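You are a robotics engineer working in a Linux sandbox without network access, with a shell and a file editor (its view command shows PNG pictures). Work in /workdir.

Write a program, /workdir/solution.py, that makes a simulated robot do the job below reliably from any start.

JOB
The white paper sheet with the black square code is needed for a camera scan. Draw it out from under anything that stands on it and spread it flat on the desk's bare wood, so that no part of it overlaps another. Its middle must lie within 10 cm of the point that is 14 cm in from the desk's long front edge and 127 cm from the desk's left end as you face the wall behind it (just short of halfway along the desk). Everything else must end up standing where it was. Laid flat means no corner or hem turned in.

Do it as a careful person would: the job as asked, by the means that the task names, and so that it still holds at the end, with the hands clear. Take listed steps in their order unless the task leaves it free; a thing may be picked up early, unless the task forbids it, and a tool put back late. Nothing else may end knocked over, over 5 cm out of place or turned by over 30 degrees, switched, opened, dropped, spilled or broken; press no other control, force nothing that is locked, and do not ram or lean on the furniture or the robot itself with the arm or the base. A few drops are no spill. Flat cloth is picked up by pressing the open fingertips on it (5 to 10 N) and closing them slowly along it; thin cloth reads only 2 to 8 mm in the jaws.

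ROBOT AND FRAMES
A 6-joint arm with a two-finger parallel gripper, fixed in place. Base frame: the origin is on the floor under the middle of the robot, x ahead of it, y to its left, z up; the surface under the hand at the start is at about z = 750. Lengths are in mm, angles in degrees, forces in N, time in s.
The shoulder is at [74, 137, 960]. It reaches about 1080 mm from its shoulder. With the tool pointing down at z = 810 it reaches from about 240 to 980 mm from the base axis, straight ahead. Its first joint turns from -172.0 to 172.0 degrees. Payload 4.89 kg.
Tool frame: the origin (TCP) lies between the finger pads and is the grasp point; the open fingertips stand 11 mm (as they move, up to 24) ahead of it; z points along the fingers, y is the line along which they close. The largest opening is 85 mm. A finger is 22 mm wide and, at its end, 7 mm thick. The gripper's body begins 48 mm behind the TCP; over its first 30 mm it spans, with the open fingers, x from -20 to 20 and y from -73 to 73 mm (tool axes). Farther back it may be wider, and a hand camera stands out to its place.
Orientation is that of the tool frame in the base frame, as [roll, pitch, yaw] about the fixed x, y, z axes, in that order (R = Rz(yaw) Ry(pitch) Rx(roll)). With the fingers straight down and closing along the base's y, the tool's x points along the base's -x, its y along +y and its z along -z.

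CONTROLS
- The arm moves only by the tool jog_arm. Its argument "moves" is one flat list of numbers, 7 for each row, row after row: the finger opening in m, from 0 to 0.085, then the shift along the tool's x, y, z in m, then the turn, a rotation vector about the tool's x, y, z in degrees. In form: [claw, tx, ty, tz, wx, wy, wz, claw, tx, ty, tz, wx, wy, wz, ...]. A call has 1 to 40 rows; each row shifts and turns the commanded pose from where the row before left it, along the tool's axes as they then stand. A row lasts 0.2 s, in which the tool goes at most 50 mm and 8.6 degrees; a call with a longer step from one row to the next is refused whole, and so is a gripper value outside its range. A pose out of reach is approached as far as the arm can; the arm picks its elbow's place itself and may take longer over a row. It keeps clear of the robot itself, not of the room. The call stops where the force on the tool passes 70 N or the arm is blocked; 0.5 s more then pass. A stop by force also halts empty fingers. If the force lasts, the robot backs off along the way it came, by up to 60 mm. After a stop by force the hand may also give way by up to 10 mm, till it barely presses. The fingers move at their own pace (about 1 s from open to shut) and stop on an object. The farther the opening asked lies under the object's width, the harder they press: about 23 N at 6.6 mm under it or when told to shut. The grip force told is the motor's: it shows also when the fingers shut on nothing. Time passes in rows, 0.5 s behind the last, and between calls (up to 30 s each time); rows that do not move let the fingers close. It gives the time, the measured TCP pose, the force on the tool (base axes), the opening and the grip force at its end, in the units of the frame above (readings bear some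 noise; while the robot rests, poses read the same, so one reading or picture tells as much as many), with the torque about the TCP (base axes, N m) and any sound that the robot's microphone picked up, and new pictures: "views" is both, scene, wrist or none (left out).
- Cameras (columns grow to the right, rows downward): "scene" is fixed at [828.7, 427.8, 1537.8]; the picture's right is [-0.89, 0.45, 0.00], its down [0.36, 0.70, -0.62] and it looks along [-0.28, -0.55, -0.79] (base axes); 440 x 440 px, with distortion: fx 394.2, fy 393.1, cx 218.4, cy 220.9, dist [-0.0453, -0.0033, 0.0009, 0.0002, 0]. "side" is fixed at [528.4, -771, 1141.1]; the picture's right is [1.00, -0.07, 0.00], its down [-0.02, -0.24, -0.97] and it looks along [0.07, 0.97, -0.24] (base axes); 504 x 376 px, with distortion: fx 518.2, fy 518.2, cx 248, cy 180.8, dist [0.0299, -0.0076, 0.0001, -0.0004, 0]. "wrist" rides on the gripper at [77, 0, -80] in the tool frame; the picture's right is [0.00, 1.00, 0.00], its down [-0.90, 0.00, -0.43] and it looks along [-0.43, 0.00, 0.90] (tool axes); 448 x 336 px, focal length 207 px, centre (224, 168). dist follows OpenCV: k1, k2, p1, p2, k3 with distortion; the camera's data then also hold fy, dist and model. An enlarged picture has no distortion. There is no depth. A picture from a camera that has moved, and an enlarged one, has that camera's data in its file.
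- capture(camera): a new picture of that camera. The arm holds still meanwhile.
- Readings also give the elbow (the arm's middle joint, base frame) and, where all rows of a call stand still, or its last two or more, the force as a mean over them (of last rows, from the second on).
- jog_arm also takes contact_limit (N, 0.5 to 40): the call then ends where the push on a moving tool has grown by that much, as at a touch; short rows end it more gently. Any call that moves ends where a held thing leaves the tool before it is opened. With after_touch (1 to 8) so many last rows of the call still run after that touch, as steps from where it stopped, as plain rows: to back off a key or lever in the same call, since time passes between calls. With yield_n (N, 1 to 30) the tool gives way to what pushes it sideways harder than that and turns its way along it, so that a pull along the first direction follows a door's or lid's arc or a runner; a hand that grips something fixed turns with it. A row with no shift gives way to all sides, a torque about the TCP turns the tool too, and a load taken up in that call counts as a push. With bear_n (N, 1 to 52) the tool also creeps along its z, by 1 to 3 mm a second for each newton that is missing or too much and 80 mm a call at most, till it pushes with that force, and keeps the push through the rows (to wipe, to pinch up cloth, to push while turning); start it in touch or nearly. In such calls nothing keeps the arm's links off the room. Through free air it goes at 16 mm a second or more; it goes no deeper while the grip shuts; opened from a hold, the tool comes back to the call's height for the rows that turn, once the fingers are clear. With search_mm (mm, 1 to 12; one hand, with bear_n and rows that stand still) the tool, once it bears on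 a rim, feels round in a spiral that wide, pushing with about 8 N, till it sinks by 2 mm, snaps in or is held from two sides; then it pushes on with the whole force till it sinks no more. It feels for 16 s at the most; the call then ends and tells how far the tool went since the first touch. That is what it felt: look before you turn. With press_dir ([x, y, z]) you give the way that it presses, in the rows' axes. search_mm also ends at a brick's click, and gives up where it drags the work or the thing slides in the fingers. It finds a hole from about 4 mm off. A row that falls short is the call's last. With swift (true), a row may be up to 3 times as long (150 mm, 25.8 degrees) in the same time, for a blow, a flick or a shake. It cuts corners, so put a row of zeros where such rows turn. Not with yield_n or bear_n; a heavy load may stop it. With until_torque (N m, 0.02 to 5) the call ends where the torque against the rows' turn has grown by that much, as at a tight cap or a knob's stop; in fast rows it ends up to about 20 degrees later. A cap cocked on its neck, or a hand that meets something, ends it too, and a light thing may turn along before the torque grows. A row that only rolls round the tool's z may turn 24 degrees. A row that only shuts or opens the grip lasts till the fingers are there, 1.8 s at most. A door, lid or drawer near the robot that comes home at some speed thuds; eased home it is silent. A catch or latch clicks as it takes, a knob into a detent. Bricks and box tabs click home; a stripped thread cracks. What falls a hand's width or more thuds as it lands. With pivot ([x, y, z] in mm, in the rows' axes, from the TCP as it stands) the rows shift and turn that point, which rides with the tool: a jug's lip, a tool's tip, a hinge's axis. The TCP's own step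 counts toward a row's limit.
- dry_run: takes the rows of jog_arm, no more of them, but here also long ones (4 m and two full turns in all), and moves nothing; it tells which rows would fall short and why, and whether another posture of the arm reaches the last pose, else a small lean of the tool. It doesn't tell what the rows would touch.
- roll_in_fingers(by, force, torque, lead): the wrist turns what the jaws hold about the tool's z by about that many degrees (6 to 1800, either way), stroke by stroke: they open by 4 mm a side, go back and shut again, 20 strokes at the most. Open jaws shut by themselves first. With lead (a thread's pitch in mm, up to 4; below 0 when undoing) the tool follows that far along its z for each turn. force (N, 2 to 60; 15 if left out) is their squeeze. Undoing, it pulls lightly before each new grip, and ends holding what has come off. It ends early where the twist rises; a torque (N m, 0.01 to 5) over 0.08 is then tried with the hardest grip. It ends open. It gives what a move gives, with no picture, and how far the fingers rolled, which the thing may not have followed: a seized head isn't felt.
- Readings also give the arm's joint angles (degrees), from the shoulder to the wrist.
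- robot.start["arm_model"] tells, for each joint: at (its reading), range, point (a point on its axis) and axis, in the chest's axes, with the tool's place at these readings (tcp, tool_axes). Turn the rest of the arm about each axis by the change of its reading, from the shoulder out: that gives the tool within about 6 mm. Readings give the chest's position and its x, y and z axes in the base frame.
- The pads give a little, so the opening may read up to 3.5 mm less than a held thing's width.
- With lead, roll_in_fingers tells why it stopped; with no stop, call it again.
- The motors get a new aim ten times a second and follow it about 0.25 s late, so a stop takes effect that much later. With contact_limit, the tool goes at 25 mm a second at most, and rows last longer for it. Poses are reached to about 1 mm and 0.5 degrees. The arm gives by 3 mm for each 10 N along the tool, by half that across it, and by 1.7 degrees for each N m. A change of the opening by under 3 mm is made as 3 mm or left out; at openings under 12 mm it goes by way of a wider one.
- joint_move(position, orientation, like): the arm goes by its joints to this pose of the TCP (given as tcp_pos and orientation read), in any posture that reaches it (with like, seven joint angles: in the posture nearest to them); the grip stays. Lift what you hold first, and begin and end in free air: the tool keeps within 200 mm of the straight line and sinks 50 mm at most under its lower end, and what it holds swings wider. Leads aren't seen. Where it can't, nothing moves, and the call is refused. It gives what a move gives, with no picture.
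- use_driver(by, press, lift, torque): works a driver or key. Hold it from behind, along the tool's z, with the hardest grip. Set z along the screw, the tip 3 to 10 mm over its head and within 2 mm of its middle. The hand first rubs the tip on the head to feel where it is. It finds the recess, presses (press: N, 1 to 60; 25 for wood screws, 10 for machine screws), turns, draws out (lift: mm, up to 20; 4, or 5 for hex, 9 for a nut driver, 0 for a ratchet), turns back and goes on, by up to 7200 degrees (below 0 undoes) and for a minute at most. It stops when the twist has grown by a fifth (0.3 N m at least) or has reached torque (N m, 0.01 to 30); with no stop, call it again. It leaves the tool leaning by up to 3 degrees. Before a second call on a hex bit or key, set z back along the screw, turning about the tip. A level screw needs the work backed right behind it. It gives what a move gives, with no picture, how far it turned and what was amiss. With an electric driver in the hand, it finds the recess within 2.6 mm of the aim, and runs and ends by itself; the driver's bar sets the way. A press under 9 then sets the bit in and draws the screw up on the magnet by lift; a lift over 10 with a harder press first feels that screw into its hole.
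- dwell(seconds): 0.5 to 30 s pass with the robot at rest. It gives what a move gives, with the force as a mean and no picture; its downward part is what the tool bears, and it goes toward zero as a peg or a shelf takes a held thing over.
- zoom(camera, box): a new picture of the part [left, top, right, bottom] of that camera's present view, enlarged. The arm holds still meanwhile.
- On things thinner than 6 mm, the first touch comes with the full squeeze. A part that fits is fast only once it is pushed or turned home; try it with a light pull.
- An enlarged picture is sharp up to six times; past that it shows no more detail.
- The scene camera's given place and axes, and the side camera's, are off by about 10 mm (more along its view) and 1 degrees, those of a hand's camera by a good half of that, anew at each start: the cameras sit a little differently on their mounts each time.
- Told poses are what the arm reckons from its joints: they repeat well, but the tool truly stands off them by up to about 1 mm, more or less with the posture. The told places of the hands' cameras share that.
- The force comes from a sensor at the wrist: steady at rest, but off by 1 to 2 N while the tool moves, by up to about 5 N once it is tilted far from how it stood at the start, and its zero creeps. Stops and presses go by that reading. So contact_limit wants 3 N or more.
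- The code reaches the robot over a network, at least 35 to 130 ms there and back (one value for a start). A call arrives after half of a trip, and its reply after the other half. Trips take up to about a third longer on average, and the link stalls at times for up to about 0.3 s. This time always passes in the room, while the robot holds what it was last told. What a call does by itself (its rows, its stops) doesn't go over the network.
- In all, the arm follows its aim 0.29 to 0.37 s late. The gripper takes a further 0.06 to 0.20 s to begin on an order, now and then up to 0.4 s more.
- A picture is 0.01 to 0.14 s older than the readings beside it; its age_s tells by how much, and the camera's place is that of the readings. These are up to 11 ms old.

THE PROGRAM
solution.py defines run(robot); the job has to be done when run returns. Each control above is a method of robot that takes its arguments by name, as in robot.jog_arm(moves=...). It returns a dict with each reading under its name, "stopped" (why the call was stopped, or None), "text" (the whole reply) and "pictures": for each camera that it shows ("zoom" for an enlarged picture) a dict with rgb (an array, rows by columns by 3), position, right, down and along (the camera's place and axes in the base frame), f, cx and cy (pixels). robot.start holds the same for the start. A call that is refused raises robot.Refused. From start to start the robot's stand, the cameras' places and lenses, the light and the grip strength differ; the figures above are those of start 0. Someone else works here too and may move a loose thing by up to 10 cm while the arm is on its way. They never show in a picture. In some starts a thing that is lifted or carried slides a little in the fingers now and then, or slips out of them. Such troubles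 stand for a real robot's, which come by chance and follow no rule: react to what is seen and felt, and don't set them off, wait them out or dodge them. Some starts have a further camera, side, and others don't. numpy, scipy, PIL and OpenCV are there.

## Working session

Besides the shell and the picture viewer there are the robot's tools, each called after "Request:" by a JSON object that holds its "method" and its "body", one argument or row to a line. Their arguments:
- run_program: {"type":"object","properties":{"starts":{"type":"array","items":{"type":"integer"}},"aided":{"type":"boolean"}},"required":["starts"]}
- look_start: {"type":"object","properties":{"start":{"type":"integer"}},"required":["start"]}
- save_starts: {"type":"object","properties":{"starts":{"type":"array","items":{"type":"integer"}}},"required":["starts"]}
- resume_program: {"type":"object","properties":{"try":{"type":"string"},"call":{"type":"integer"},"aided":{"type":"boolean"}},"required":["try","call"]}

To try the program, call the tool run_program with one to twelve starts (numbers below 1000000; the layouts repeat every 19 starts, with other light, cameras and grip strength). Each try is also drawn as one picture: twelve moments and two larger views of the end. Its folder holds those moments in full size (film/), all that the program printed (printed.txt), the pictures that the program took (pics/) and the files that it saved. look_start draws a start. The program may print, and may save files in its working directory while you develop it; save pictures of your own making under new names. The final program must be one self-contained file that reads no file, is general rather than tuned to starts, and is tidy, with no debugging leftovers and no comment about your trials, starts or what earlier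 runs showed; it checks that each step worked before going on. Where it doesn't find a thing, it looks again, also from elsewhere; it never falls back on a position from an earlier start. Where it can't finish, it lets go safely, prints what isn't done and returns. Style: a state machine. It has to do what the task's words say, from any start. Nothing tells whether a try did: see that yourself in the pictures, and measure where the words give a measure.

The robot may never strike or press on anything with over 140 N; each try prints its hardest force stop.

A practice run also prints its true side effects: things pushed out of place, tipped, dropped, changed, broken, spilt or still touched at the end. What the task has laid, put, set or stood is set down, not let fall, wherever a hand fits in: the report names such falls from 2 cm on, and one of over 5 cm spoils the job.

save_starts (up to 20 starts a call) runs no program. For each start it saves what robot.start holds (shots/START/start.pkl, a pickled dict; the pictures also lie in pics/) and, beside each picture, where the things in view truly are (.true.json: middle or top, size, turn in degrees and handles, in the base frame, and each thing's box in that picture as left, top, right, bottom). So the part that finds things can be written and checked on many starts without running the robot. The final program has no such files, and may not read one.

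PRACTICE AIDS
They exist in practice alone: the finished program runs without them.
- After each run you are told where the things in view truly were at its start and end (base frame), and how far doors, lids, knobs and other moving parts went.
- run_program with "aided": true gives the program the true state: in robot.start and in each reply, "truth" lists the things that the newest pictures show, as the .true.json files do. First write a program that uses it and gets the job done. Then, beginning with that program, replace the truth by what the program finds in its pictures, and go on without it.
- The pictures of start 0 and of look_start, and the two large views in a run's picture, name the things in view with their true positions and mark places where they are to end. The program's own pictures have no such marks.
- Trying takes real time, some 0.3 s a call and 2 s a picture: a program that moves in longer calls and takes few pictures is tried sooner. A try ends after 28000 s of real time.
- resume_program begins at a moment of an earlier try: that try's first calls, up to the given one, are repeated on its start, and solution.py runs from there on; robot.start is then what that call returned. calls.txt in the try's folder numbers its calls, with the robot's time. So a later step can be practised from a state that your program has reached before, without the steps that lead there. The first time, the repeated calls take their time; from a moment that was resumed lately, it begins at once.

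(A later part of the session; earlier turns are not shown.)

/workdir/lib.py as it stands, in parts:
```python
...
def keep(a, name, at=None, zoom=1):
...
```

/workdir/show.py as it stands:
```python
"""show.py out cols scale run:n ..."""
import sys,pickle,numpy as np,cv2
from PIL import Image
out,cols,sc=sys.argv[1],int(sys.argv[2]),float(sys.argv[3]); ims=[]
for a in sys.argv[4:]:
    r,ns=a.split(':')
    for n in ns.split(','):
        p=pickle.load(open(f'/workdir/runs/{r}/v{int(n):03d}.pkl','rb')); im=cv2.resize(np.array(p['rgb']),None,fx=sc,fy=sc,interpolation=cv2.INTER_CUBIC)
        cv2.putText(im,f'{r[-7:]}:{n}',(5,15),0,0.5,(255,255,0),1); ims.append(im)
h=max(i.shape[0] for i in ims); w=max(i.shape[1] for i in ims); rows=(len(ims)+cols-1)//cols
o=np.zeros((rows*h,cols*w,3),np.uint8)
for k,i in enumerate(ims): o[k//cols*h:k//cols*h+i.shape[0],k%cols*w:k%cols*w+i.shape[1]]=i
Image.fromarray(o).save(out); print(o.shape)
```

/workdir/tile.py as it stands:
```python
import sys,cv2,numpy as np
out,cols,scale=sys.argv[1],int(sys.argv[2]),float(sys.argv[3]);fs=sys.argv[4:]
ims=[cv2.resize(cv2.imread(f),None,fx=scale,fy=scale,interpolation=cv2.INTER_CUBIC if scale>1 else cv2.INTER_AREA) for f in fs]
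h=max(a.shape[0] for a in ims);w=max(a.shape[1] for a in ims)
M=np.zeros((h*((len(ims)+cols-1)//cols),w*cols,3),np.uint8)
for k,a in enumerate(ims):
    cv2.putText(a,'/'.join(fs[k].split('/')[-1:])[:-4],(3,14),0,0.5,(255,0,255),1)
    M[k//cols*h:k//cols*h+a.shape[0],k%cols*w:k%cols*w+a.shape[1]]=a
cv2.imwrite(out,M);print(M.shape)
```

```bash
cd /workdir && awk '/=== call.*RETURN_PHONE/{f=1} f' runs/023_start1/log.txt | cut -c1-330 | sed -e 's/usb s([^)]*)//; s/sheet([^)]*)//; s/black([^)]*)//; s/red j([^)]*)//; s/video([^)]*)//; s/stopped in row \([0-9]*\): the force on the tool changed by as much as was aske*/STOP\1/; s/{.contact_limit.: /{/' | grep -v -- '->' | head -120
```

```text
=== call 406 RETURN_PHONE
407 859.8 jog [486.2, -375.2, 1032.4] [180.0, 17.7, 179.9] F [-0.3, 0.2, 0.9] op 85.2 0.0    
408 zoom  phone(699,-375,825 y-3 t77)
409 862.0 jog [480.0, -179.4, 1054.6] [-179.9, 0.1, 179.9] F [0.0, 0.3, -0.2] op 85.2 0.1    
410 865.6 joi [619.9, -180.3, 1004.2] [-180.0, -60.1, 0.0] F [-1.2, -1.3, 3.4] op 85.2 0.1    
411 868.1 jog [504.5, -364.5, 880.6] [-179.2, -77.9, -4.0] F [-1.9, -1.8, 3.2] op 85.2 0.1    
412 zoom  phone(699,-375,825 y-3 t77)   
413 870.0 jog [587.5, -369.1, 833.1] [179.6, -78.1, -3.0] F [-2.1, -1.5, 3.2] op 85.2 0.1    
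414 zoom  phone(699,-375,825 y-3 t77) 
415 875.9 jog [694.7, -375.8, 810.0] [179.5, -78.0, -3.0] F [-2.0, -1.3, 3.5] op 85.2 0.2 {6.0}    phone(699,-375,825 y-3 t77)
416 876.9 dwe [694.6, -375.8, 810.0] [179.4, -78.0, -2.9] F [-1.9, -1.3, 3.4] op 85.2 0.0    
417 878.2 jog [694.5, -375.7, 810.1] [179.4, -78.0, -2.8] F [-2.4, -0.8, 3.7] op 71.9 36.8    
418 879.5 jog [696.4, -374.6, 821.1] [179.5, -78.0, -2.5] F [-1.6, -0.9, 3.2] op 71.9 6.7 {5.0}    phone(702,-375,825 y-3 t77)
419 880.5 dwe [696.2, -374.6, 821.1] [179.4, -78.0, -2.4] F [-2.3, -1.2, 3.3] op 71.9 36.6    
420 881.6 jog [696.2, -374.6, 821.1] [179.3, -78.0, -2.3] F [-1.5, -1.3, 3.4] op 71.9 36.8 {3.0} STOP3   phone(702,-375,825 y-3 t77)
421 882.9 jog [696.2, -374.6, 821.1] [179.3, -78.0, -2.3] F [-1.8, -1.4, 3.3] op 85.2 0.0    
422 884.7 jog [617.9, -369.8, 837.8] [179.2, -78.0, -2.2] F [-1.7, -1.7, 3.4] op 85.2 0.1    
423 886.2 jog [507.3, -364.7, 880.6] [179.1, -78.0, -2.2] F [-1.9, -1.3, 3.4] op 85.2 0.0    
=== call 423 RETURN_PHONE
424 887.1 jog [506.5, -365.2, 879.2] [-178.6, -77.9, -4.4] F [-1.4, -1.6, 3.5] op 85.2 0.0    
425 zoom  phone(702,-375,825 y-3 t77)   
426 888.5 jog [508.1, -362.5, 880.2] [179.4, -78.0, -2.8] F [-1.6, -1.2, 3.6] op 85.2 0.0    
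427 zoom  phone(702,-375,825 y-3 t77)   
428 890.5 jog [589.8, -366.6, 833.2] [-179.9, -78.2, -3.6] F [-1.9, -1.4, 3.4] op 85.2 0.0    
429 zoom  phone(702,-375,825 y-3 t77) 
430 896.2 jog [697.4, -373.8, 810.6] [-180.0, -78.1, -3.6] F [-1.9, -1.3, 3.4] op 85.2 0.1 {6.0}    phone(702,-375,825 y-3 t77)
431 897.3 dwe [697.4, -373.9, 810.6] [-180.0, -78.1, -3.6] F [-2.0, -1.4, 3.3] op 85.2 0.1    
432 898.8 jog [698.2, -373.9, 810.7] [-177.7, -78.0, -5.9] F [-2.6, -2.1, 4.1] op 71.9 36.2    
433 900.0 jog [698.2, -373.8, 820.6] [179.5, -77.6, -2.7] F [-1.5, -1.6, 1.4] op 71.9 36.8 {5.0}    phone(703,-374,835 y-2 t76)
434 901.1 dwe [698.2, -373.8, 820.6] [179.5, -77.6, -2.6] F [-1.6, -1.3, 1.4] op 71.9 36.9    
435 905.0 jog [701.0, -293.6, 821.0] [179.7, -78.1, -2.8] F [-1.8, -1.9, 1.3] op 71.9 36.7 {5.0}    phone(705,-294,835 y-2 t77) 
436 906.0 dwe [700.9, -293.8, 820.9] [179.8, -78.1, -2.9] F [-1.8, -2.1, 1.2] op 71.9 37.1    
437 909.9 jog [706.5, -215.7, 820.6] [179.9, -78.1, -3.4] F [-1.9, -1.3, 1.5] op 71.9 36.6 {5.0}    phone(711,-216,835 y-3 t77)  
438 910.9 dwe [706.5, -216.0, 820.5] [179.9, -78.1, -3.5] F [-1.9, -1.4, 1.4] op 71.9 36.4    
439 915.0 jog [707.8, -135.4, 821.2] [-180.0, -78.1, -3.5] F [-2.1, -1.9, 1.5] op 71.9 36.9 {5.0}    phone(712,-136,836 y-3 t77)   
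440 916.1 dwe [707.8, -135.4, 821.3] [179.9, -78.1, -3.4] F [-2.2, -1.6, 1.3] op 71.9 36.4    
441 919.9 jog [711.5, -55.9, 821.5] [179.7, -77.6, -3.2] F [-1.7, -2.2, 1.9] op 71.9 36.7 {5.0}    phone(716,-56,836 y-3 t76)   
442 921.0 dwe [711.5, -55.9, 821.4] [179.7, -77.6, -3.1] F [-1.8, -1.9, 1.5] op 71.9 37.0    
443 924.6 jog [782.3, -55.5, 821.4] [-179.9, -78.1, -3.6] F [-1.9, -1.2, 2.1] op 71.9 37.0 {5.0}    phone(787,-56,836 y-3 t77) 
444 925.7 dwe [782.1, -55.5, 821.5] [-179.9, -78.1, -3.5] F [-1.9, -1.4, 2.2] op 71.9 36.8    
445 929.4 jog [852.6, -56.0, 820.9] [-179.8, -78.0, -3.1] F [-2.0, -1.0, 1.8] op 71.9 36.9 {5.0}    phone(857,-57,835 y-2 t77)
446 930.4 dwe [852.7, -56.1, 821.1] [-179.9, -78.0, -3.1] F [-2.1, -1.4, 1.6] op 71.9 36.5    
447 934.1 jog [922.9, -55.8, 821.4] [-179.8, -78.0, -3.6] F [-2.2, -1.3, 1.7] op 71.9 36.7 {5.0}    phone(927,-56,836 y-3 t77)
448 935.1 dwe [922.8, -55.9, 821.7] [-179.9, -78.0, -3.6] F [-2.3, -1.1, 1.7] op 71.9 37.1    
449 936.2 jog [923.1, -57.4, 821.4] [180.0, -78.1, -3.5] F [-2.6, -1.3, 1.4] op 71.9 36.8 {5.0} STOP2   phone(927,-58,836 y-3 t77)
450 937.6 jog [922.3, -57.0, 817.8] [179.9, -78.1, -3.4] F [-3.0, -1.4, 1.4] op 71.9 36.4 {3.0} STOP4   phone(927,-57,832 y-3 t77)
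451 938.9 jog [923.9, -57.0, 817.2] [180.0, -78.1, -3.4] F [-2.0, -1.5, 3.1] op 85.2 0.0    
452 940.8 jog [845.4, -52.6, 833.6] [180.0, -78.1, -3.4] F [-1.6, -1.7, 3.3] op 85.2 0.1    
453 942.4 jog [733.1, -45.5, 880.6] [179.9, -78.0, -3.4] F [-1.9, -1.5, 3.2] op 85.2 0.1    
=== call 453 RETURN_PHONE
454 943.3 jog [733.4, -45.4, 880.6] [180.0, -78.1, -3.4] F [-2.0, -1.3, 3.1] op 85.2 0.2    
455 zoom   phone(927,-58,828 y-5 t77) 
456 944.7 jog [732.7, -39.1, 879.5] [-180.0, -78.1, -5.5] F [-2.1, -1.6, 3.3] op 85.2 0.0    
457 zoom   phone(927,-58,828 y-5 t77) 
458 946.7 jog [815.6, -45.6, 832.6] [179.3, -77.6, -5.7] F [-1.9, -1.2, 3.5] op 85.2 0.1    
459 zoom  phone(927,-58,828 y-5 t77) 
460 952.5 jog [923.1, -55.3, 809.8] [180.0, -78.2, -5.3] F [-2.4, -1.5, 3.2] op 85.2 0.2 {6.0}    phone(927,-58,828 y-5 t77)
461 953.5 dwe [923.0, -55.3, 809.7] [180.0, -78.2, -5.3] F [-2.4, -1.2, 3.4] op 85.2 0.0    
462 955.0 jog [922.8, -55.5, 809.9] [179.9, -78.2, -5.3] F [-3.2, -1.6, 3.4] op 71.9 37.1    
463 956.3 jog [923.1, -56.5, 820.9] [179.9, -78.2, -5.3] F [-1.8, -1.1, 1.6] op 71.9 36.1 {5.0}    phone(927,-57,839 y-4 t77)
464 957.3 dwe [923.1, -56.5, 820.9] [180.0, -78.2, -5.3] F [-1.8, -1.1, 1.4] op 71.9 36.9    
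465 958.5 jog [923.3, -60.0, 821.5] [-179.3, -78.0, -5.3] F [-4.1, -1.7, 1.9] op 71.9 36.6 {5.0} STOP3   phone(928,-61,840 y-3 t77)
466 959.6 jog [923.4, -60.1, 821.0] [-179.9, -78.3, -4.4] F [-2.4, -1.4, 1.5] op 71.9 36.8 {3.0} STOP3   phone(928,-61,839 y-3 t77)
467 960.9 jog [923.4, -60.1, 821.2] [-178.1, -77.8, -6.1] F [-2.3, -1.4, 3.7] op 85.2 0.5    
468 962.8 jog [846.0, -54.9, 838.0] [-178.3, -77.8, -5.9] F [-2.1, -1.3, 2.6] op 85.2 0.3    
469 964.4 jog [734.2, -44.3, 879.9] [179.3, -77.9, -3.6] F [-2.0, -1.5, 3.0] op 85.2 0.0    
=== call 469 RETURN_PHONE
470 965.3 jog [733.2, -45.9, 879.7] [179.4, -77.9, -4.2] F [-2.0, -1.6, 3.3] op 85.2 0.0    
471 zoom  phone(829,-53,757 y-5 t180)  
472 967.6 jog [620.3, -181.1, 1004.3] [-179.7, -60.3, -0.2] F [-1.1, -1.4, 3.0] op 85.2 0.1    
473 971.2 joi [479.8, -180.6, 1054.2] [180.0, 0.0, -179.9] F [-0.1, 0.4, -0.8] op 85.2 0.0    
474 973.3 jog [715.7, -60.0, 1031.3] [-180.0, 17.6, 179.8] F [-0.4, -0.1, 0.8] op 85.2 0.0    
475 zoom   phone(829,-53,757 y-5 t180)
476 974.9 jog [680.6, -33.7, 988.6] [179.9, 27.3, 173.5] F [-0.1, 0.1, 1.9] op 85.2 0.0    
477 zoom    
478 977.3 jog [710.7, -144.8, 1034.7] [179.3, 19.3, -159.1] F [-0.2, -0.5, 1.0] op 85.2 0.0    
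479 zoom    phone(829,-53,757 y-5 t180) 
=== call 479 RETURN_PHONE
480 979.9 jog [715.3, -60.5, 1031.6] [-179.8, 17.9, 179.8] F [-0.6, -0.3, 0.7] op 85.2 0.2    
481 zoom   phone(829,-53,757 y-5 t180)
482 981.5 jog [681.3, -33.3, 988.7] [179.9, 27.0, 173.7] F [-0.3, -0.1, 2.0] op 85.2 0.1    
483 zoom    
484 983.8 jog [709.9, -144.5, 1034.5] [179.8, 19.7, -158.9] F [-0.5, -0.7, 1.3] op 85.2 0.1    
485 zoom    phone(829,-53,757 y-5 t180) 
=== call 485 RETURN_PHONE
486 986.5 jog [715.7, -60.7, 1032.3] [179.9, 17.8, -179.9] F [-0.2, -0.3, 1.0] op 85.2 0.0    
487 zoom   phone(829,-53,757 y-5 t180)
488 988.1 jog [681.4, -32.4, 988.6] [180.0, 27.0, 173.3] F [-0.6, -0.1, 1.5] op 85.2 0.0    
489 zoom    
490 990.5 jog [709.9, -145.1, 1034.7] [179.9, 19.6, -158.9] F [-0.3, -0.5, 0.9] op 85.2 0.0    
491 zoom    phone(829,-53,757 y-5 t180)
=== call 491 RETURN_PHONE
492 993.1 jog [715.7, -60.3, 1032.5] [179.9, 17.7, 179.9] F [-0.3, 0.0, 0.7] op 85.2 0.1    
493 zoom   phone(829,-53,757 y-5 t180)
494 994.6 jog [680.6, -33.0, 988.5] [179.9, 26.8, 173.6] F [-0.4, -0.5, 1.6] op 85.2 0.1    
495 zoom    
496 997.0 jog [710.2, -145.0, 1034.6] [180.0, 19.9, -158.7] F [-0.2, -0.5, 1.0] op 85.2 0.1    
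497 zoom    phone(829,-53,757 y-5 t180)
=== call 497 RETURN_PHONE
498 999.6 jog [716.2, -60.4, 1031.9] [179.8, 17.7, 179.4] F [-0.1, -0.3, 1.3] op 85.2 0.0    
499 zoom   phone(829,-53,757 y-5 t180)
500 1001.2 jog [680.1, -33.2, 989.3] [179.9, 26.7, 173.8] F [-0.2, 0.1, 1.7] op 85.2 0.1    
501 zoom    
502 1003.5 jog [710.5, -144.3, 1034.7] [179.9, 19.5, -158.9] F [-0.6, -0.7, 1.2] op 85.2 0.0    
503 zoom    phone(829,-53,757 y-5 t180)
=== call 503 RETURN_PHONE
504 1005.9 jog [715.2, -60.6, 1032.5] [179.8, 17.9, 179.8] F [0.0, -0.1, 0.8] op 85.2 0.1    
505 zoom   phone(829,-53,757 y-5 t180)
506 1007.4 jog [681.3, -32.9, 988.2] [179.9, 27.1, 173.6] F [-0.3, -0.3, 1.7] op 85.2 0.1    
507 zoom    
508 1009.7 jog [710.7, -144.6, 1035.1] [179.8, 19.7, -158.9] F [-0.2, -0.4, 1.2] op 85.2 0.0    
509 zoom    phone(829,-53,757 y-5 t180)
=== call 509 RETURN_PHONE
```

```bash
cd /workdir && cat > lg.sh <<'E'
#!/bin/bash
# lg.sh run from to keep(regex of things to keep: p=phone s=sheet w=wires v=video)
f=runs/$1/log.txt; k=$4
e='s/usb s([^)]*)//; s/stopped in row \([0-9]*\): the force on the tool changed by as much as was aske*/STOP\1/; s/{.contact_limit.: /{c/; s/{.bear_n.: /{b/; s/np.float64(\([0-9.]\{3\}\)[0-9]*)/\1/; s/, /,/g; s/  */ /g'
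[[ $k == *s* ]] || e="s/sheet([^)]*)//; $e"
[[ $k == *w* ]] || e="s/black([^)]*)//; s/red j([^)]*)//; $e"
[[ $k == *v* ]] || e="s/video([^)]*)//; $e"
[[ $k == *p* ]] || e="s/phone([^)]*)//; $e"
awk -v a=$2 -v b=$3 '{ if ($1=="===") n=$3; else if ($1 ~ /^[0-9]+$/) n=$1; if (n>=a && n<=b) print }' $f | sed -e "$e" | { [[ $k == *a* ]] && cat || grep -v -- '->'; } | cut -c1-260
E
chmod +x lg.sh; grep -n "RETURN_PHONE" runs/023_start3/log.txt | grep === | head -4; N=$(grep "=== call.*RETURN_PHONE" runs/023_start3/log.txt | head -1 | awk '{print $3}'); ./lg.sh 023_start3 $N 999 p | grep -v zoom | grep -E "\{|dwe|===" | head -70
```

```text
560:=== call 424 RETURN_PHONE
579:=== call 441 RETURN_PHONE
602:=== call 462 RETURN_PHONE
629:=== call 487 RETURN_PHONE
=== call 424 RETURN_RECEIVER
=== call 424 LAY_SHEET
=== call 424 RETURN_PHONE
433 854.8 jog [696.3,-276.5,808.5] [-179.6,-77.7,-2.7] F [-1.0,1.1,0.6] op 84.8 0.0 {c6.0} phone(696,-275,825 y-3 t77)
434 855.9 dwe [696.3,-276.5,808.5] [-179.6,-77.7,-2.7] F [-0.5,1.1,0.8] op 84.8 0.0 
436 858.8 jog [695.5,-276.0,819.4] [-179.7,-77.7,-2.6] F [-0.3,1.5,0.1] op 71.9 10.3 {c5.0} phone(696,-276,825 y-3 t77) 
437 859.9 dwe [695.3,-276.0,819.5] [-179.7,-77.7,-2.6] F [-0.8,1.6,1.1] op 71.9 44.1 
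438 861.0 jog [695.3,-276.0,819.5] [-179.7,-77.7,-2.6] F [-0.2,1.3,0.3] op 71.9 44.3 {c3.0} STOP3 phone(696,-276,825 y-3 t77) 
=== call 441 RETURN_PHONE
448 876.4 jog [694.0,-277.1,808.2] [-179.6,-78.0,-2.7] F [-0.8,1.3,0.7] op 84.8 0.0 {c6.0} phone(696,-276,825 y-3 t77) 
449 877.5 dwe [693.9,-277.2,808.1] [-179.6,-78.0,-2.7] F [-0.6,1.1,1.0] op 84.8 0.1 
451 880.5 jog [694.2,-276.4,820.1] [-179.5,-77.9,-3.4] F [-0.6,1.0,-1.8] op 71.9 45.1 {c5.0} phone(697,-277,830 y-2 t77) 
452 881.5 dwe [694.2,-276.6,820.1] [-179.5,-77.9,-3.3] F [-0.8,0.8,-1.5] op 71.9 44.6 
453 885.5 jog [698.1,-196.8,819.9] [180.0,-78.2,-2.5] F [-0.2,0.4,-1.0] op 71.9 44.8 {c5.0} phone(701,-197,830 y-2 t77) 
454 886.6 dwe [698.0,-196.7,819.9] [180.0,-78.2,-2.6] F [-0.2,0.6,-1.2] op 71.9 44.6 
455 890.6 jog [701.3,-117.0,819.7] [180.0,-78.2,-2.6] F [-0.5,0.5,-1.4] op 71.9 44.4 {c5.0} phone(704,-117,827 y-2 t77) 
456 891.6 dwe [701.2,-116.9,819.8] [-179.9,-78.2,-2.6] F [-0.6,0.6,-0.4] op 71.9 44.9 
457 895.6 jog [706.9,-37.4,819.9] [179.8,-78.2,-2.6] F [-0.6,-1.6,3.2] op 71.9 44.9 {c5.0} phone(710,-37,825 y-3 t76) 
458 896.7 dwe [706.9,-37.3,819.9] [179.8,-78.1,-2.6] F [-0.4,-1.8,3.4] op 71.9 44.8 
459 897.9 jog [706.7,-37.4,819.8] [-180.0,-78.3,-2.6] F [0.0,-0.1,1.7] op 71.9 44.4 {c3.0} STOP3 phone(710,-37,825 y-3 t77) 
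=== call 462 RETURN_PHONE
469 913.8 jog [706.5,-38.7,808.2] [179.3,-77.9,-1.2] F [-1.1,1.2,0.9] op 85.1 0.1 {c6.0} phone(709,-38,825 y-2 t77) 
470 914.9 dwe [706.5,-38.7,808.2] [178.7,-77.8,-0.7] F [-0.9,1.2,0.8] op 85.1 0.1 
472 917.6 jog [708.1,-38.4,819.6] [-179.0,-77.9,-2.9] F [-0.3,1.0,-1.4] op 71.9 45.1 {c5.0} phone(712,-38,837 y-3 t77) 
473 918.7 dwe [708.0,-38.3,819.5] [-178.9,-77.9,-3.0] F [-0.3,0.8,-1.4] op 71.9 44.9 
474 922.9 jog [710.3,42.5,819.5] [-179.3,-78.4,-3.1] F [-0.5,-0.3,-0.4] op 71.9 44.6 {c5.0} phone(714,42,837 y-3 t77) 
475 924.0 dwe [710.3,42.7,819.5] [-179.3,-78.4,-3.1] F [-0.4,-0.3,-0.3] op 71.9 44.9 
476 927.7 jog [781.9,42.6,819.5] [179.6,-77.9,-2.2] F [-1.2,0.8,-1.0] op 71.9 44.3 {c5.0} phone(786,43,837 y-3 t77) 
477 928.8 dwe [781.9,42.6,819.5] [179.6,-78.0,-2.1] F [-1.2,0.9,-0.9] op 71.9 45.1 
478 932.6 jog [854.2,42.2,819.9] [179.4,-77.9,-2.1] F [-0.8,1.3,-1.0] op 71.9 44.8 {c5.0} phone(858,42,837 y-3 t77) 
479 933.7 dwe [854.2,42.2,819.5] [179.4,-78.0,-2.1] F [-0.7,1.1,-0.9] op 71.9 44.7 
480 937.6 jog [925.7,43.6,820.2] [179.4,-78.0,-2.0] F [-0.4,0.8,-1.1] op 71.9 45.2 {c5.0} phone(929,44,837 y-3 t77) 
481 938.7 dwe [925.8,43.6,820.2] [179.4,-78.0,-2.0] F [-0.7,0.7,-1.2] op 71.9 44.4 
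482 940.5 jog [927.5,23.1,818.7] [-179.0,-78.0,-3.5] F [0.8,3.4,-1.2] op 71.9 44.5 {c5.0} phone(931,23,836 y-3 t77) 
483 941.6 dwe [927.5,23.0,818.7] [-179.2,-78.0,-3.3] F [0.7,3.4,-1.3] op 71.9 44.4 
484 943.5 jog [927.1,22.9,811.4] [-178.5,-78.1,-4.1] F [-0.5,1.3,1.4] op 71.9 45.6 {c3.0} STOP6 phone(931,23,828 y-3 t77) 
=== call 487 RETURN_PHONE
=== call 489 RETURN_RECEIVER
=== call 489 LAY_SHEET
=== call 489 RETURN_PHONE
```

```bash
cd /workdir && for r in 023_start1 023_start3 021_start0; do ./lg.sh $r 25 58 p | grep -E "\{|dwe|===" | head -9; done; ls runs/023_start3/pics | tail -12; ls runs/023_start3 | grep -v pkl
```

```text
=== call 25 PARK_PHONE
 34 54.6 jog [927.4,-75.5,809.9] [179.6,-78.3,-3.1] F [-1.7,-1.9,3.4] op 85.2 0.2 {c6.0} phone(930,-76,828 y-3 t77) 
 35 55.7 dwe [927.3,-75.4,809.9] [179.6,-78.3,-3.1] F [-2.0,-1.7,3.4] op 85.2 0.0 
 37 58.5 jog [926.9,-75.0,820.8] [-178.7,-77.7,-4.8] F [-1.5,-1.5,1.4] op 71.9 36.5 {c5.0} phone(931,-75,839 y-3 t76) 
 38 59.5 dwe [927.0,-75.0,820.9] [-178.7,-77.7,-4.7] F [-1.5,-1.5,1.5] op 71.9 36.5 
 39 61.0 jog [924.2,-55.9,821.9] [179.1,-77.8,-2.6] F [-1.7,-1.6,1.8] op 71.9 36.6 {c5.0} phone(928,-56,840 y-3 t76) 
 40 62.0 dwe [924.2,-56.1,821.8] [179.1,-77.8,-2.6] F [-1.5,-1.6,1.7] op 71.9 36.8 
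 41 65.7 jog [852.4,-55.9,819.7] [179.7,-78.2,-3.2] F [-1.6,-1.2,1.8] op 71.9 36.9 {c5.0} phone(856,-56,838 y-3 t77) 
 42 66.8 dwe [852.5,-55.8,819.9] [179.6,-78.2,-3.1] F [-1.8,-1.5,1.8] op 71.9 36.6 
=== call 25 PARK_PHONE
 34 56.2 jog [928.4,22.3,809.3] [-179.7,-78.0,-3.0] F [-0.8,1.3,0.8] op 85.1 0.0 {c6.0} phone(930,24,828 y-3 t77) 
 35 57.3 dwe [928.6,22.2,809.4] [-179.7,-78.0,-3.0] F [-0.9,1.0,0.8] op 85.1 0.0 
 37 60.1 jog [929.2,23.7,819.7] [179.6,-78.2,-2.2] F [-0.1,2.1,-1.8] op 71.9 44.9 {c5.0} phone(931,24,839 y-2 t77) 
 38 61.2 dwe [929.1,23.8,819.5] [179.4,-78.3,-2.0] F [-0.4,2.0,-1.5] op 71.9 44.5 
 39 62.8 jog [924.9,42.4,819.4] [-179.8,-77.8,-2.8] F [-0.7,1.1,-0.4] op 71.9 44.7 {c5.0} phone(927,42,838 y-2 t77) 
 40 63.9 dwe [924.9,42.2,819.4] [-179.8,-77.8,-2.9] F [-0.9,1.1,-0.8] op 71.9 44.6 
 41 67.6 jog [854.2,42.4,819.1] [179.6,-78.3,-2.3] F [-0.1,1.5,-0.7] op 71.9 45.0 {c5.0} phone(856,43,838 y-2 t77) 
 42 68.7 dwe [854.2,42.3,819.1] [179.6,-78.3,-2.3] F [-0.2,1.5,-0.6] op 71.9 44.8 
530_wrist.json
530_wrist.png
532_wrist.json
532_wrist.png
534_wrist.json
534_wrist.png
536_wrist.json
536_wrist.png
541_zoom.json
541_zoom.png
543_zoom.json
543_zoom.png
calls.txt
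film
film.png
log.txt
pics
printed.txt
solution.pyawk: fatal: cannot open file `runs/021_start0/log.txt' for reading: No such file or directory
```

```bash
cd /workdir && sed -n '1,3p;35,39p;86,92p;480,485p' runs/023_start3/calls.txt | cut -c1-150; tail -2 runs/023_start3/calls.txt | cut -c1-150; tail -3 runs/023_start3/log.txt | cut -c1-100; ls runs/023_start3/pics | grep png | tail -32 | tr '\n' ' '
```

```text
1 1.5 s jog_arm
2 1.6 s capture
3 2.9 s jog_arm
35 57.3 s dwell
36 58.7 s jog_arm
37 60.1 s jog_arm
38 61.2 s dwell
39 62.8 s jog_arm
86 157.7 s jog_arm
87 157.8 s zoom
88 160.2 s jog_arm
89 160.3 s zoom
90 162.0 s jog_arm
91 162.1 s zoom
92 164.1 s jog_arm
480 937.6 s jog_arm
481 938.7 s dwell
482 940.5 s jog_arm
483 941.6 s dwell
484 943.5 s jog_arm
485 944.8 s jog_arm
490 951.0 s jog_arm
491 951.0 s zoom
490 951.0 jog [738.9, 31.9, 878.2] [179.1, -77.9, -1.9] F [-0.4, 0.7, 0.9] op 85.1 0.0    
491 zoom sheet(714,14,24.9 top758 open1.0) video(702,132,790 y75 t74) phone(931,24,828 y-3 t77) blac
    -> END {'sheet': [614.6, -31.2, 0.1], 'phone': [932.9, 22.7, -2.8], 'receiver': [937.1, 169.6, 0
468_wrist.png 469_wrist.png 471_wrist.png 472_wrist.png 476_zoom.png 480_zoom.png 482_zoom.png 483_wrist.png 486_wrist.png 488_wrist.png 493_zoom.png 495_zoom.png 497_zoom.png 498_wrist.png 502_wrist.png 504_wrist.png 506_wrist.png 508_wrist.png 510_wrist.png 515_zoom.png 517_zoom.png 519_zoom.png 520_wrist.png 523_wrist.png 525_wrist.png 528_wrist.png 530_wrist.png 532_wrist.png 534_wrist.png 536_wrist.png 541_zoom.png 543_zoom.png 
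```

```bash
cd /workdir && D=runs/023_start3/pics; python tile.py pics/a.png 2 1.6 $D/520_wrist.png $D/532_wrist.png $D/534_wrist.png $D/536_wrist.png
```

```text
(1076, 1434, 3)
```

View /workdir/pics/a.png

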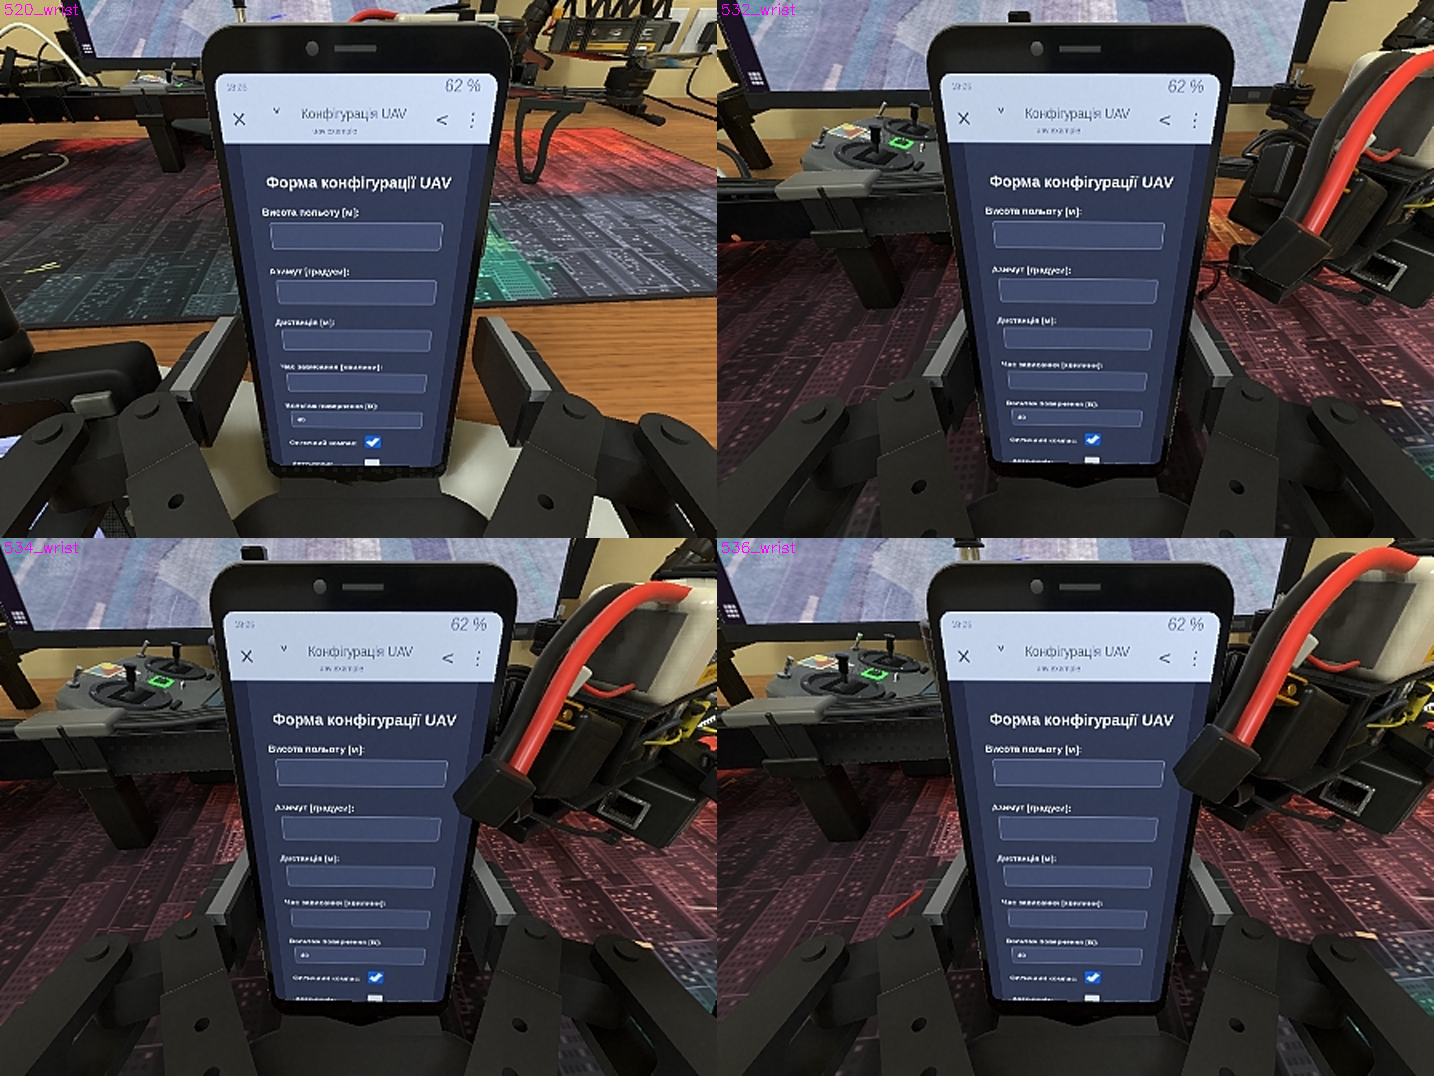

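```bash
cd /workdir && ./lg.sh 023_start3 176 204 sva; N=$(grep "=== call.*RETURN_RECEIVER" runs/023_start1/log.txt | head -1 | awk '{print $3}'); ./lg.sh 023_start1 $N $((N+8)) sv
```

```text
176 428.4 jog [912.0,74.1,963.1] [-179.8,0.1,-179.7] F [0.2,0.2,-0.5] op 20.1 0.0 
 -> RETURN_WIRES {'sheet': [782.4,71.2,-24.1],'phone': [698.9,-276.7,-2.1],'receiver': [806.3,179.0,-0.6],'dark wire': [1021.1,63.8,1.9],'red wire': [1013.1,75.8,-7.1]}
=== call 176 RETURN_WIRES
 -> RETURN_RECEIVER {'sheet': [782.4,71.2,-24.1],'phone': [698.9,-276.7,-2.1],'receiver': [806.3,179.0,-0.6],'dark wire': [1021.1,63.8,1.9],'red wire': [1013.1,75.8,-7.1]}
=== call 176 RETURN_RECEIVER
177 431.1 jog [577.3,73.0,1038.1] [179.9,21.4,-154.7] F [-0.2,0.2,0.3] op 84.8 0.1 
178 zoom sheet(784,72,-24.1 top754 open1.0) video(808,181,793 y-1 t73) 
179 433.2 jog [654.9,110.4,899.0] [179.9,41.8,179.2] F [0.1,0.7,1.3] op 70.0 0.1 
180 435.0 jog [722.1,180.3,808.0] [180.0,41.8,179.3] F [-0.1,0.6,1.2] op 70.0 0.1 
181 437.8 jog [756.6,179.6,778.8] [-179.9,42.3,179.4] F [0.0,0.8,1.0] op 70.0 0.1 {c6.0} sheet(784,72,-24.1 top754 open1.0) video(808,181,793 y-1 t73) 
182 439.9 jog [775.7,179.7,778.0] [-179.9,42.2,179.4] F [-1.3,0.1,0.8] op 70.0 0.0 {c10.0} sheet(784,72,-24.1 top754 open1.0) video(809,181,793 y-1 t73) 
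183 443.5 jog [815.5,173.2,778.2] [-180.0,41.8,-179.7] F [-1.5,0.8,1.3] op 70.0 0.2 {c10.0} sheet(784,72,-24.1 top754 open1.0) video(848,175,793 y0 t73) 
184 450.4 jog [905.7,168.5,779.7] [-179.8,42.2,-179.1] F [-1.3,0.6,0.7] op 70.0 0.1 {c10.0} sheet(850,75,-26.7 top770 open1.0) video(937,171,793 y1 t76) 
185 452.2 jog [845.8,168.0,799.4] [-179.8,42.3,-179.1] F [0.9,0.9,0.4] op 70.0 0.0 
186 453.8 jog [756.6,87.6,903.1] [-179.9,42.3,-179.0] F [0.4,0.7,0.7] op 70.0 0.1 
 -> RETURN_RECEIVER {'sheet': [782.4,71.2,-24.1],'phone': [698.9,-276.7,-2.1],'receiver': [938.0,169.7,1.0],'dark wire': [1021.1,63.8,1.9],'red wire': [1013.1,75.8,-7.1]}
=== call 186 RETURN_RECEIVER
187 455.3 jog [710.2,63.0,1038.0] [-179.9,21.1,-154.5] F [-0.1,0.5,0.4] op 84.8 0.2 
188 zoom sheet(850,75,-26.7 top770 open1.0) video(936,171,793 y1 t76)
 -> LAY_SHEET {'sheet': [782.4,71.2,-24.1],'phone': [698.9,-276.7,-2.1],'receiver': [937.1,169.6,0.9],'dark wire': [1021.1,63.8,1.9],'red wire': [1013.1,75.8,-7.1]}
=== call 188 LAY_SHEET
189 457.2 jog [578.6,44.6,1028.3] [179.9,17.3,-172.2] F [0.4,0.3,0.9] op 84.8 0.1 
190 zoom sheet(850,75,-26.7 top770 open1.0) video(936,171,793 y1 t76)
191 459.2 jog [722.6,55.6,912.1] [179.9,-0.5,166.7] F [-0.3,0.1,0.1] op 0.0 36.3 
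192 461.4 jog [753.5,66.1,793.3] [180.0,0.3,166.7] F [-0.3,-0.1,0.0] op 0.0 36.1 
193 463.4 jog [753.4,66.3,774.9] [180.0,0.3,166.7] F [0.1,-0.1,1.3] op 0.0 36.1 {c3.5} STOP7 sheet(850,75,-26.7 top769 open1.0) video(936,171,793 y1 t76) 
194 464.8 jog [753.5,66.3,774.7] [180.0,0.4,166.7] F [-3.0,0.0,11.5] op 0.0 36.6 {b10.0} sheet(850,75,-26.7 top769 open1.0) video(936,171,793 y1 t76) 
195 472.2 jog [637.9,15.9,774.7] [179.9,0.4,166.8] F [3.9,1.2,9.6] op 0.0 36.3 {b10.0} sheet(736,22,-26.6 top754 open1.0) video(822,119,793 y0 t76) 
196 480.3 jog [530.0,-80.1,774.7] [-179.9,-0.3,-166.4] F [2.5,2.2,10.4] op 0.0 36.2 {b10.0} sheet(623,-46,-10.3 top764 open1.0) video(676,71,790 y13 t75) 
197 481.7 jog [528.4,-80.0,800.9] [-179.9,-0.3,-166.4] F [-0.2,0.0,-0.4] op 0.0 36.9 
198 483.5 jog [508.7,-90.4,973.3] [-179.8,-0.2,-166.4] F [0.1,0.2,-0.1] op 0.0 35.4 
 -> RETURN_RECEIVER {'sheet': [614.6,-31.2,0.1],'phone': [698.9,-276.7,-2.1],'receiver': [937.1,169.6,0.9],'dark wire': [1021.1,63.8,1.9],'red wire': [1013.1,75.8,-7.1]}
=== call 198 RETURN_RECEIVER
199 485.6 jog [709.8,62.2,1036.4] [179.7,21.0,-155.0] F [0.1,0.6,0.4] op 84.8 0.1 
200 zoom sheet(623,-46,-10.4 top753 open1.0) video(676,71,790 y13 t75) 
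201 487.1 jog [688.3,98.4,988.5] [179.9,28.0,-163.9] F [0.3,0.4,0.5] op 84.8 0.1 
202 zoom sheet(623,-46,-10.4 top753 open1.0) video(676,71,790 y13 t75) 
203 489.2 jog [761.6,43.4,1090.9] [-179.9,12.1,-144.2] F [-0.4,0.3,-0.1] op 84.8 0.1 
204 zoom sheet(623,-46,-10.4 top753 open1.0) video(676,71,790 y13 t75) 
 -> RETURN_RECEIVER {'sheet': [614.6,-31.2,0.1],'phone': [698.9,-276.7,-2.1],'receiver': [937.1,169.6,0.9],'dark wire': [1021.1,63.8,1.9],'red wire': [1013.1,75.8,-7.1]}
=== call 204 RETURN_RECEIVER
158 zoom sheet(785,-28,-24.5 top762 open1.0) 
=== call 158 RETURN_WIRES
=== call 158 RETURN_RECEIVER
159 475.9 jog [580.7,-28.3,1037.7] [179.9,21.6,-154.9] F [0.2,-1.2,1.5] op 85.2 0.0 
160 zoom sheet(785,-28,-24.5 top762 open1.0) video(810,81,793 y-1 t73)
161 477.9 jog [655.6,13.1,900.0] [-179.9,41.9,178.5] F [-0.5,-1.1,2.6] op 70.1 0.0 
162 479.6 jog [721.8,83.1,809.8] [-179.9,41.9,178.5] F [-0.4,-1.0,2.7] op 70.1 0.1 
163 482.3 jog [758.5,80.7,779.9] [-179.9,41.9,178.5] F [-0.6,-0.5,2.4] op 70.1 0.0 {c6.0} sheet(785,-28,-24.5 top762 open1.0) video(810,81,793 y-1 t73) 
164 484.4 jog [777.1,81.0,780.0] [-179.9,41.9,178.5] F [-0.5,-0.7,2.4] op 70.1 0.1 {c10.0} sheet(785,-28,-24.5 top762 open1.0) video(810,81,793 y-1 t73) 
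165 487.9 jog [816.2,75.0,779.9] [-180.0,42.3,179.9] F [-1.5,-1.3,2.3] op 70.1 0.1 {c10.0} sheet(790,-29,-24.1 top762 open1.0) video(849,76,793 y0 t73) 
166 494.5 jog [905.6,69.6,779.7] [-180.0,42.3,179.9] F [-1.6,-1.0,2.0] op 70.1 0.4 {c10.0} sheet(844,-32,-24.5 top762 open1.0) video(937,71,793 y0 t76) 
```

```bash
cd /workdir && python show.py pics/a.png 3 1 023_start3:178,188,190,200 023_start1:160,170 ; ls runs/017_start0 | head -30; cat runs/017_start0/printed.txt | cut -c1-260 | head -30; sed -n '/^def run/,$p' runs/017_start0/solution.py
```

```text
(672, 1344, 3)
calls.txt
film
film.png
p0.pkl
p0.png
p1.pkl
p1.png
p2.pkl
p2.png
p3.pkl
p3.png
p4.pkl
p4.png
p5.pkl
p5.png
p6.pkl
p6.png
p7.pkl
p7.png
p8.pkl
p8.png
pics
printed.txt
solution.py
go 107.3 [699.8, 59.1, 1000.2] [-179.8, 0.4, -179.8] F [0.9, 0.0, -0.1] M [0.01, 0.12, -0.01] op 69.9 0.1
go 109.2 [679.7, 100.3, 900.0] [-179.9, 41.7, 165.0] F [4.5, 1.1, 1.6] M [-0.12, 0.65, -0.21] op 69.9 0.1
go 110.9 [744.7, 184.8, 808.4] [179.8, 42.0, 164.7] F [4.7, 0.9, 1.3] M [-0.13, 0.64, -0.2] op 69.9 0.2
go 112.7 [775.4, 175.8, 779.6] [179.7, 42.0, 165.2] F [4.4, 0.9, 1.4] M [-0.13, 0.64, -0.21] op 69.9 0.0
 115.6 [799.7, 169.5, 777.8] [-179.9, 41.9, 164.9] F [4.2, 1.3, 1.3] M [-0.16, 0.6, -0.25] op 69.9 0.5
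      [('marke', [779.0, 62.0, 752.0], None), ('video', [832.0, 161.0, 793.0], -105.0, 73), ('black', [990.0, 75.0, 754.0], None), ('red j', [988.0, 64.0, 754.0], None), ('aisle', [856.0, -106.0, 857.0], None)]
 117.6 [815.7, 166.5, 778.6] [-179.9, 42.4, 169.1] F [3.5, 1.0, 1.1] M [-0.13, 0.61, -0.21] op 69.9 0.0
      [('marke', [780.0, 62.0, 752.0], None), ('video', [848.0, 160.0, 793.0], -101.0, 73), ('black', [990.0, 75.0, 754.0], None), ('red j', [988.0, 64.0, 754.0], None), ('aisle', [856.0, -106.0, 857.0], None)]
 119.8 [835.5, 166.3, 778.8] [-179.9, 41.9, 174.9] F [2.8, 1.8, 1.5] M [-0.21, 0.61, -0.24] op 69.9 0.8
      [('marke', [795.0, 57.0, 752.0], None), ('video', [868.0, 162.0, 793.0], -95.0, 73), ('black', [990.0, 75.0, 754.0], None), ('red j', [988.0, 64.0, 754.0], None), ('aisle', [856.0, -106.0, 857.0], None)]
 122.3 [859.8, 166.4, 778.7] [179.8, 42.0, -179.1] F [3.2, 2.1, 1.5] M [-0.27, 0.55, -0.21] op 69.9 0.4
      [('marke', [802.0, 55.0, 753.0], None), ('video', [892.0, 165.0, 793.0], -89.0, 73), ('black', [990.0, 75.0, 754.0], None), ('red j', [988.0, 64.0, 754.0], None)]
 124.9 [884.8, 169.1, 778.4] [-179.7, 41.7, -176.8] F [2.4, 2.5, 2.1] M [-0.28, 0.54, -0.16] op 69.9 0.2
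      [('marke', [802.0, 55.0, 753.0], None), ('video', [917.0, 168.0, 793.0], -87.0, 73), ('black', [990.0, 75.0, 754.0], None), ('red j', [988.0, 64.0, 754.0], None)]
 127.3 [908.0, 172.0, 779.5] [179.6, 41.9, -179.3] F [2.2, 1.5, 2.0] M [-0.22, 0.5, -0.17] op 69.9 0.3
      [('marke', [802.0, 55.0, 753.0], None), ('video', [940.0, 169.0, 793.0], -89.0, 73), ('black', [990.0, 75.0, 754.0], None), ('red j', [988.0, 64.0, 754.0], None)]
go 128.5 [848.1, 171.9, 798.3] [179.6, 42.1, -179.3] F [4.4, 1.5, 1.0] M [-0.17, 0.6, -0.17] op 69.9 0.1
go 130.7 [699.9, 80.8, 1000.5] [179.8, 10.2, -179.8] F [1.4, 0.6, -0.3] M [-0.09, 0.21, -0.03] op 84.7 0.0
def run(robot):
    a = Arm(robot)
    a.go([700,60,1000], att(0,0), claw=70)
    p,R = pushpose((819-25,164+7), -15)
    a.go([680,100,900], R); a.shot('p0')
    a.go(p+[-30,8,30], R); a.go(p, R, step=10); a.shot('p1')
    for i,(c,yaw) in enumerate([((819,164),-15),((835,163),-11),((855,164),-5),((880,167),1),((905,170),3),((928,172),1)]):
        p,R = pushpose(c,yaw)
        r = a.jog(a.rows(p,R,step=3,turn=1.5), views='wrist'); a.log(); tr2(r); sv('p%d'%(i+2), r)
    a.go(a.p+[-60,0,20]); a.go([700,80,1000], att(0,10), claw=85); pic=a.shot('p8')
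```

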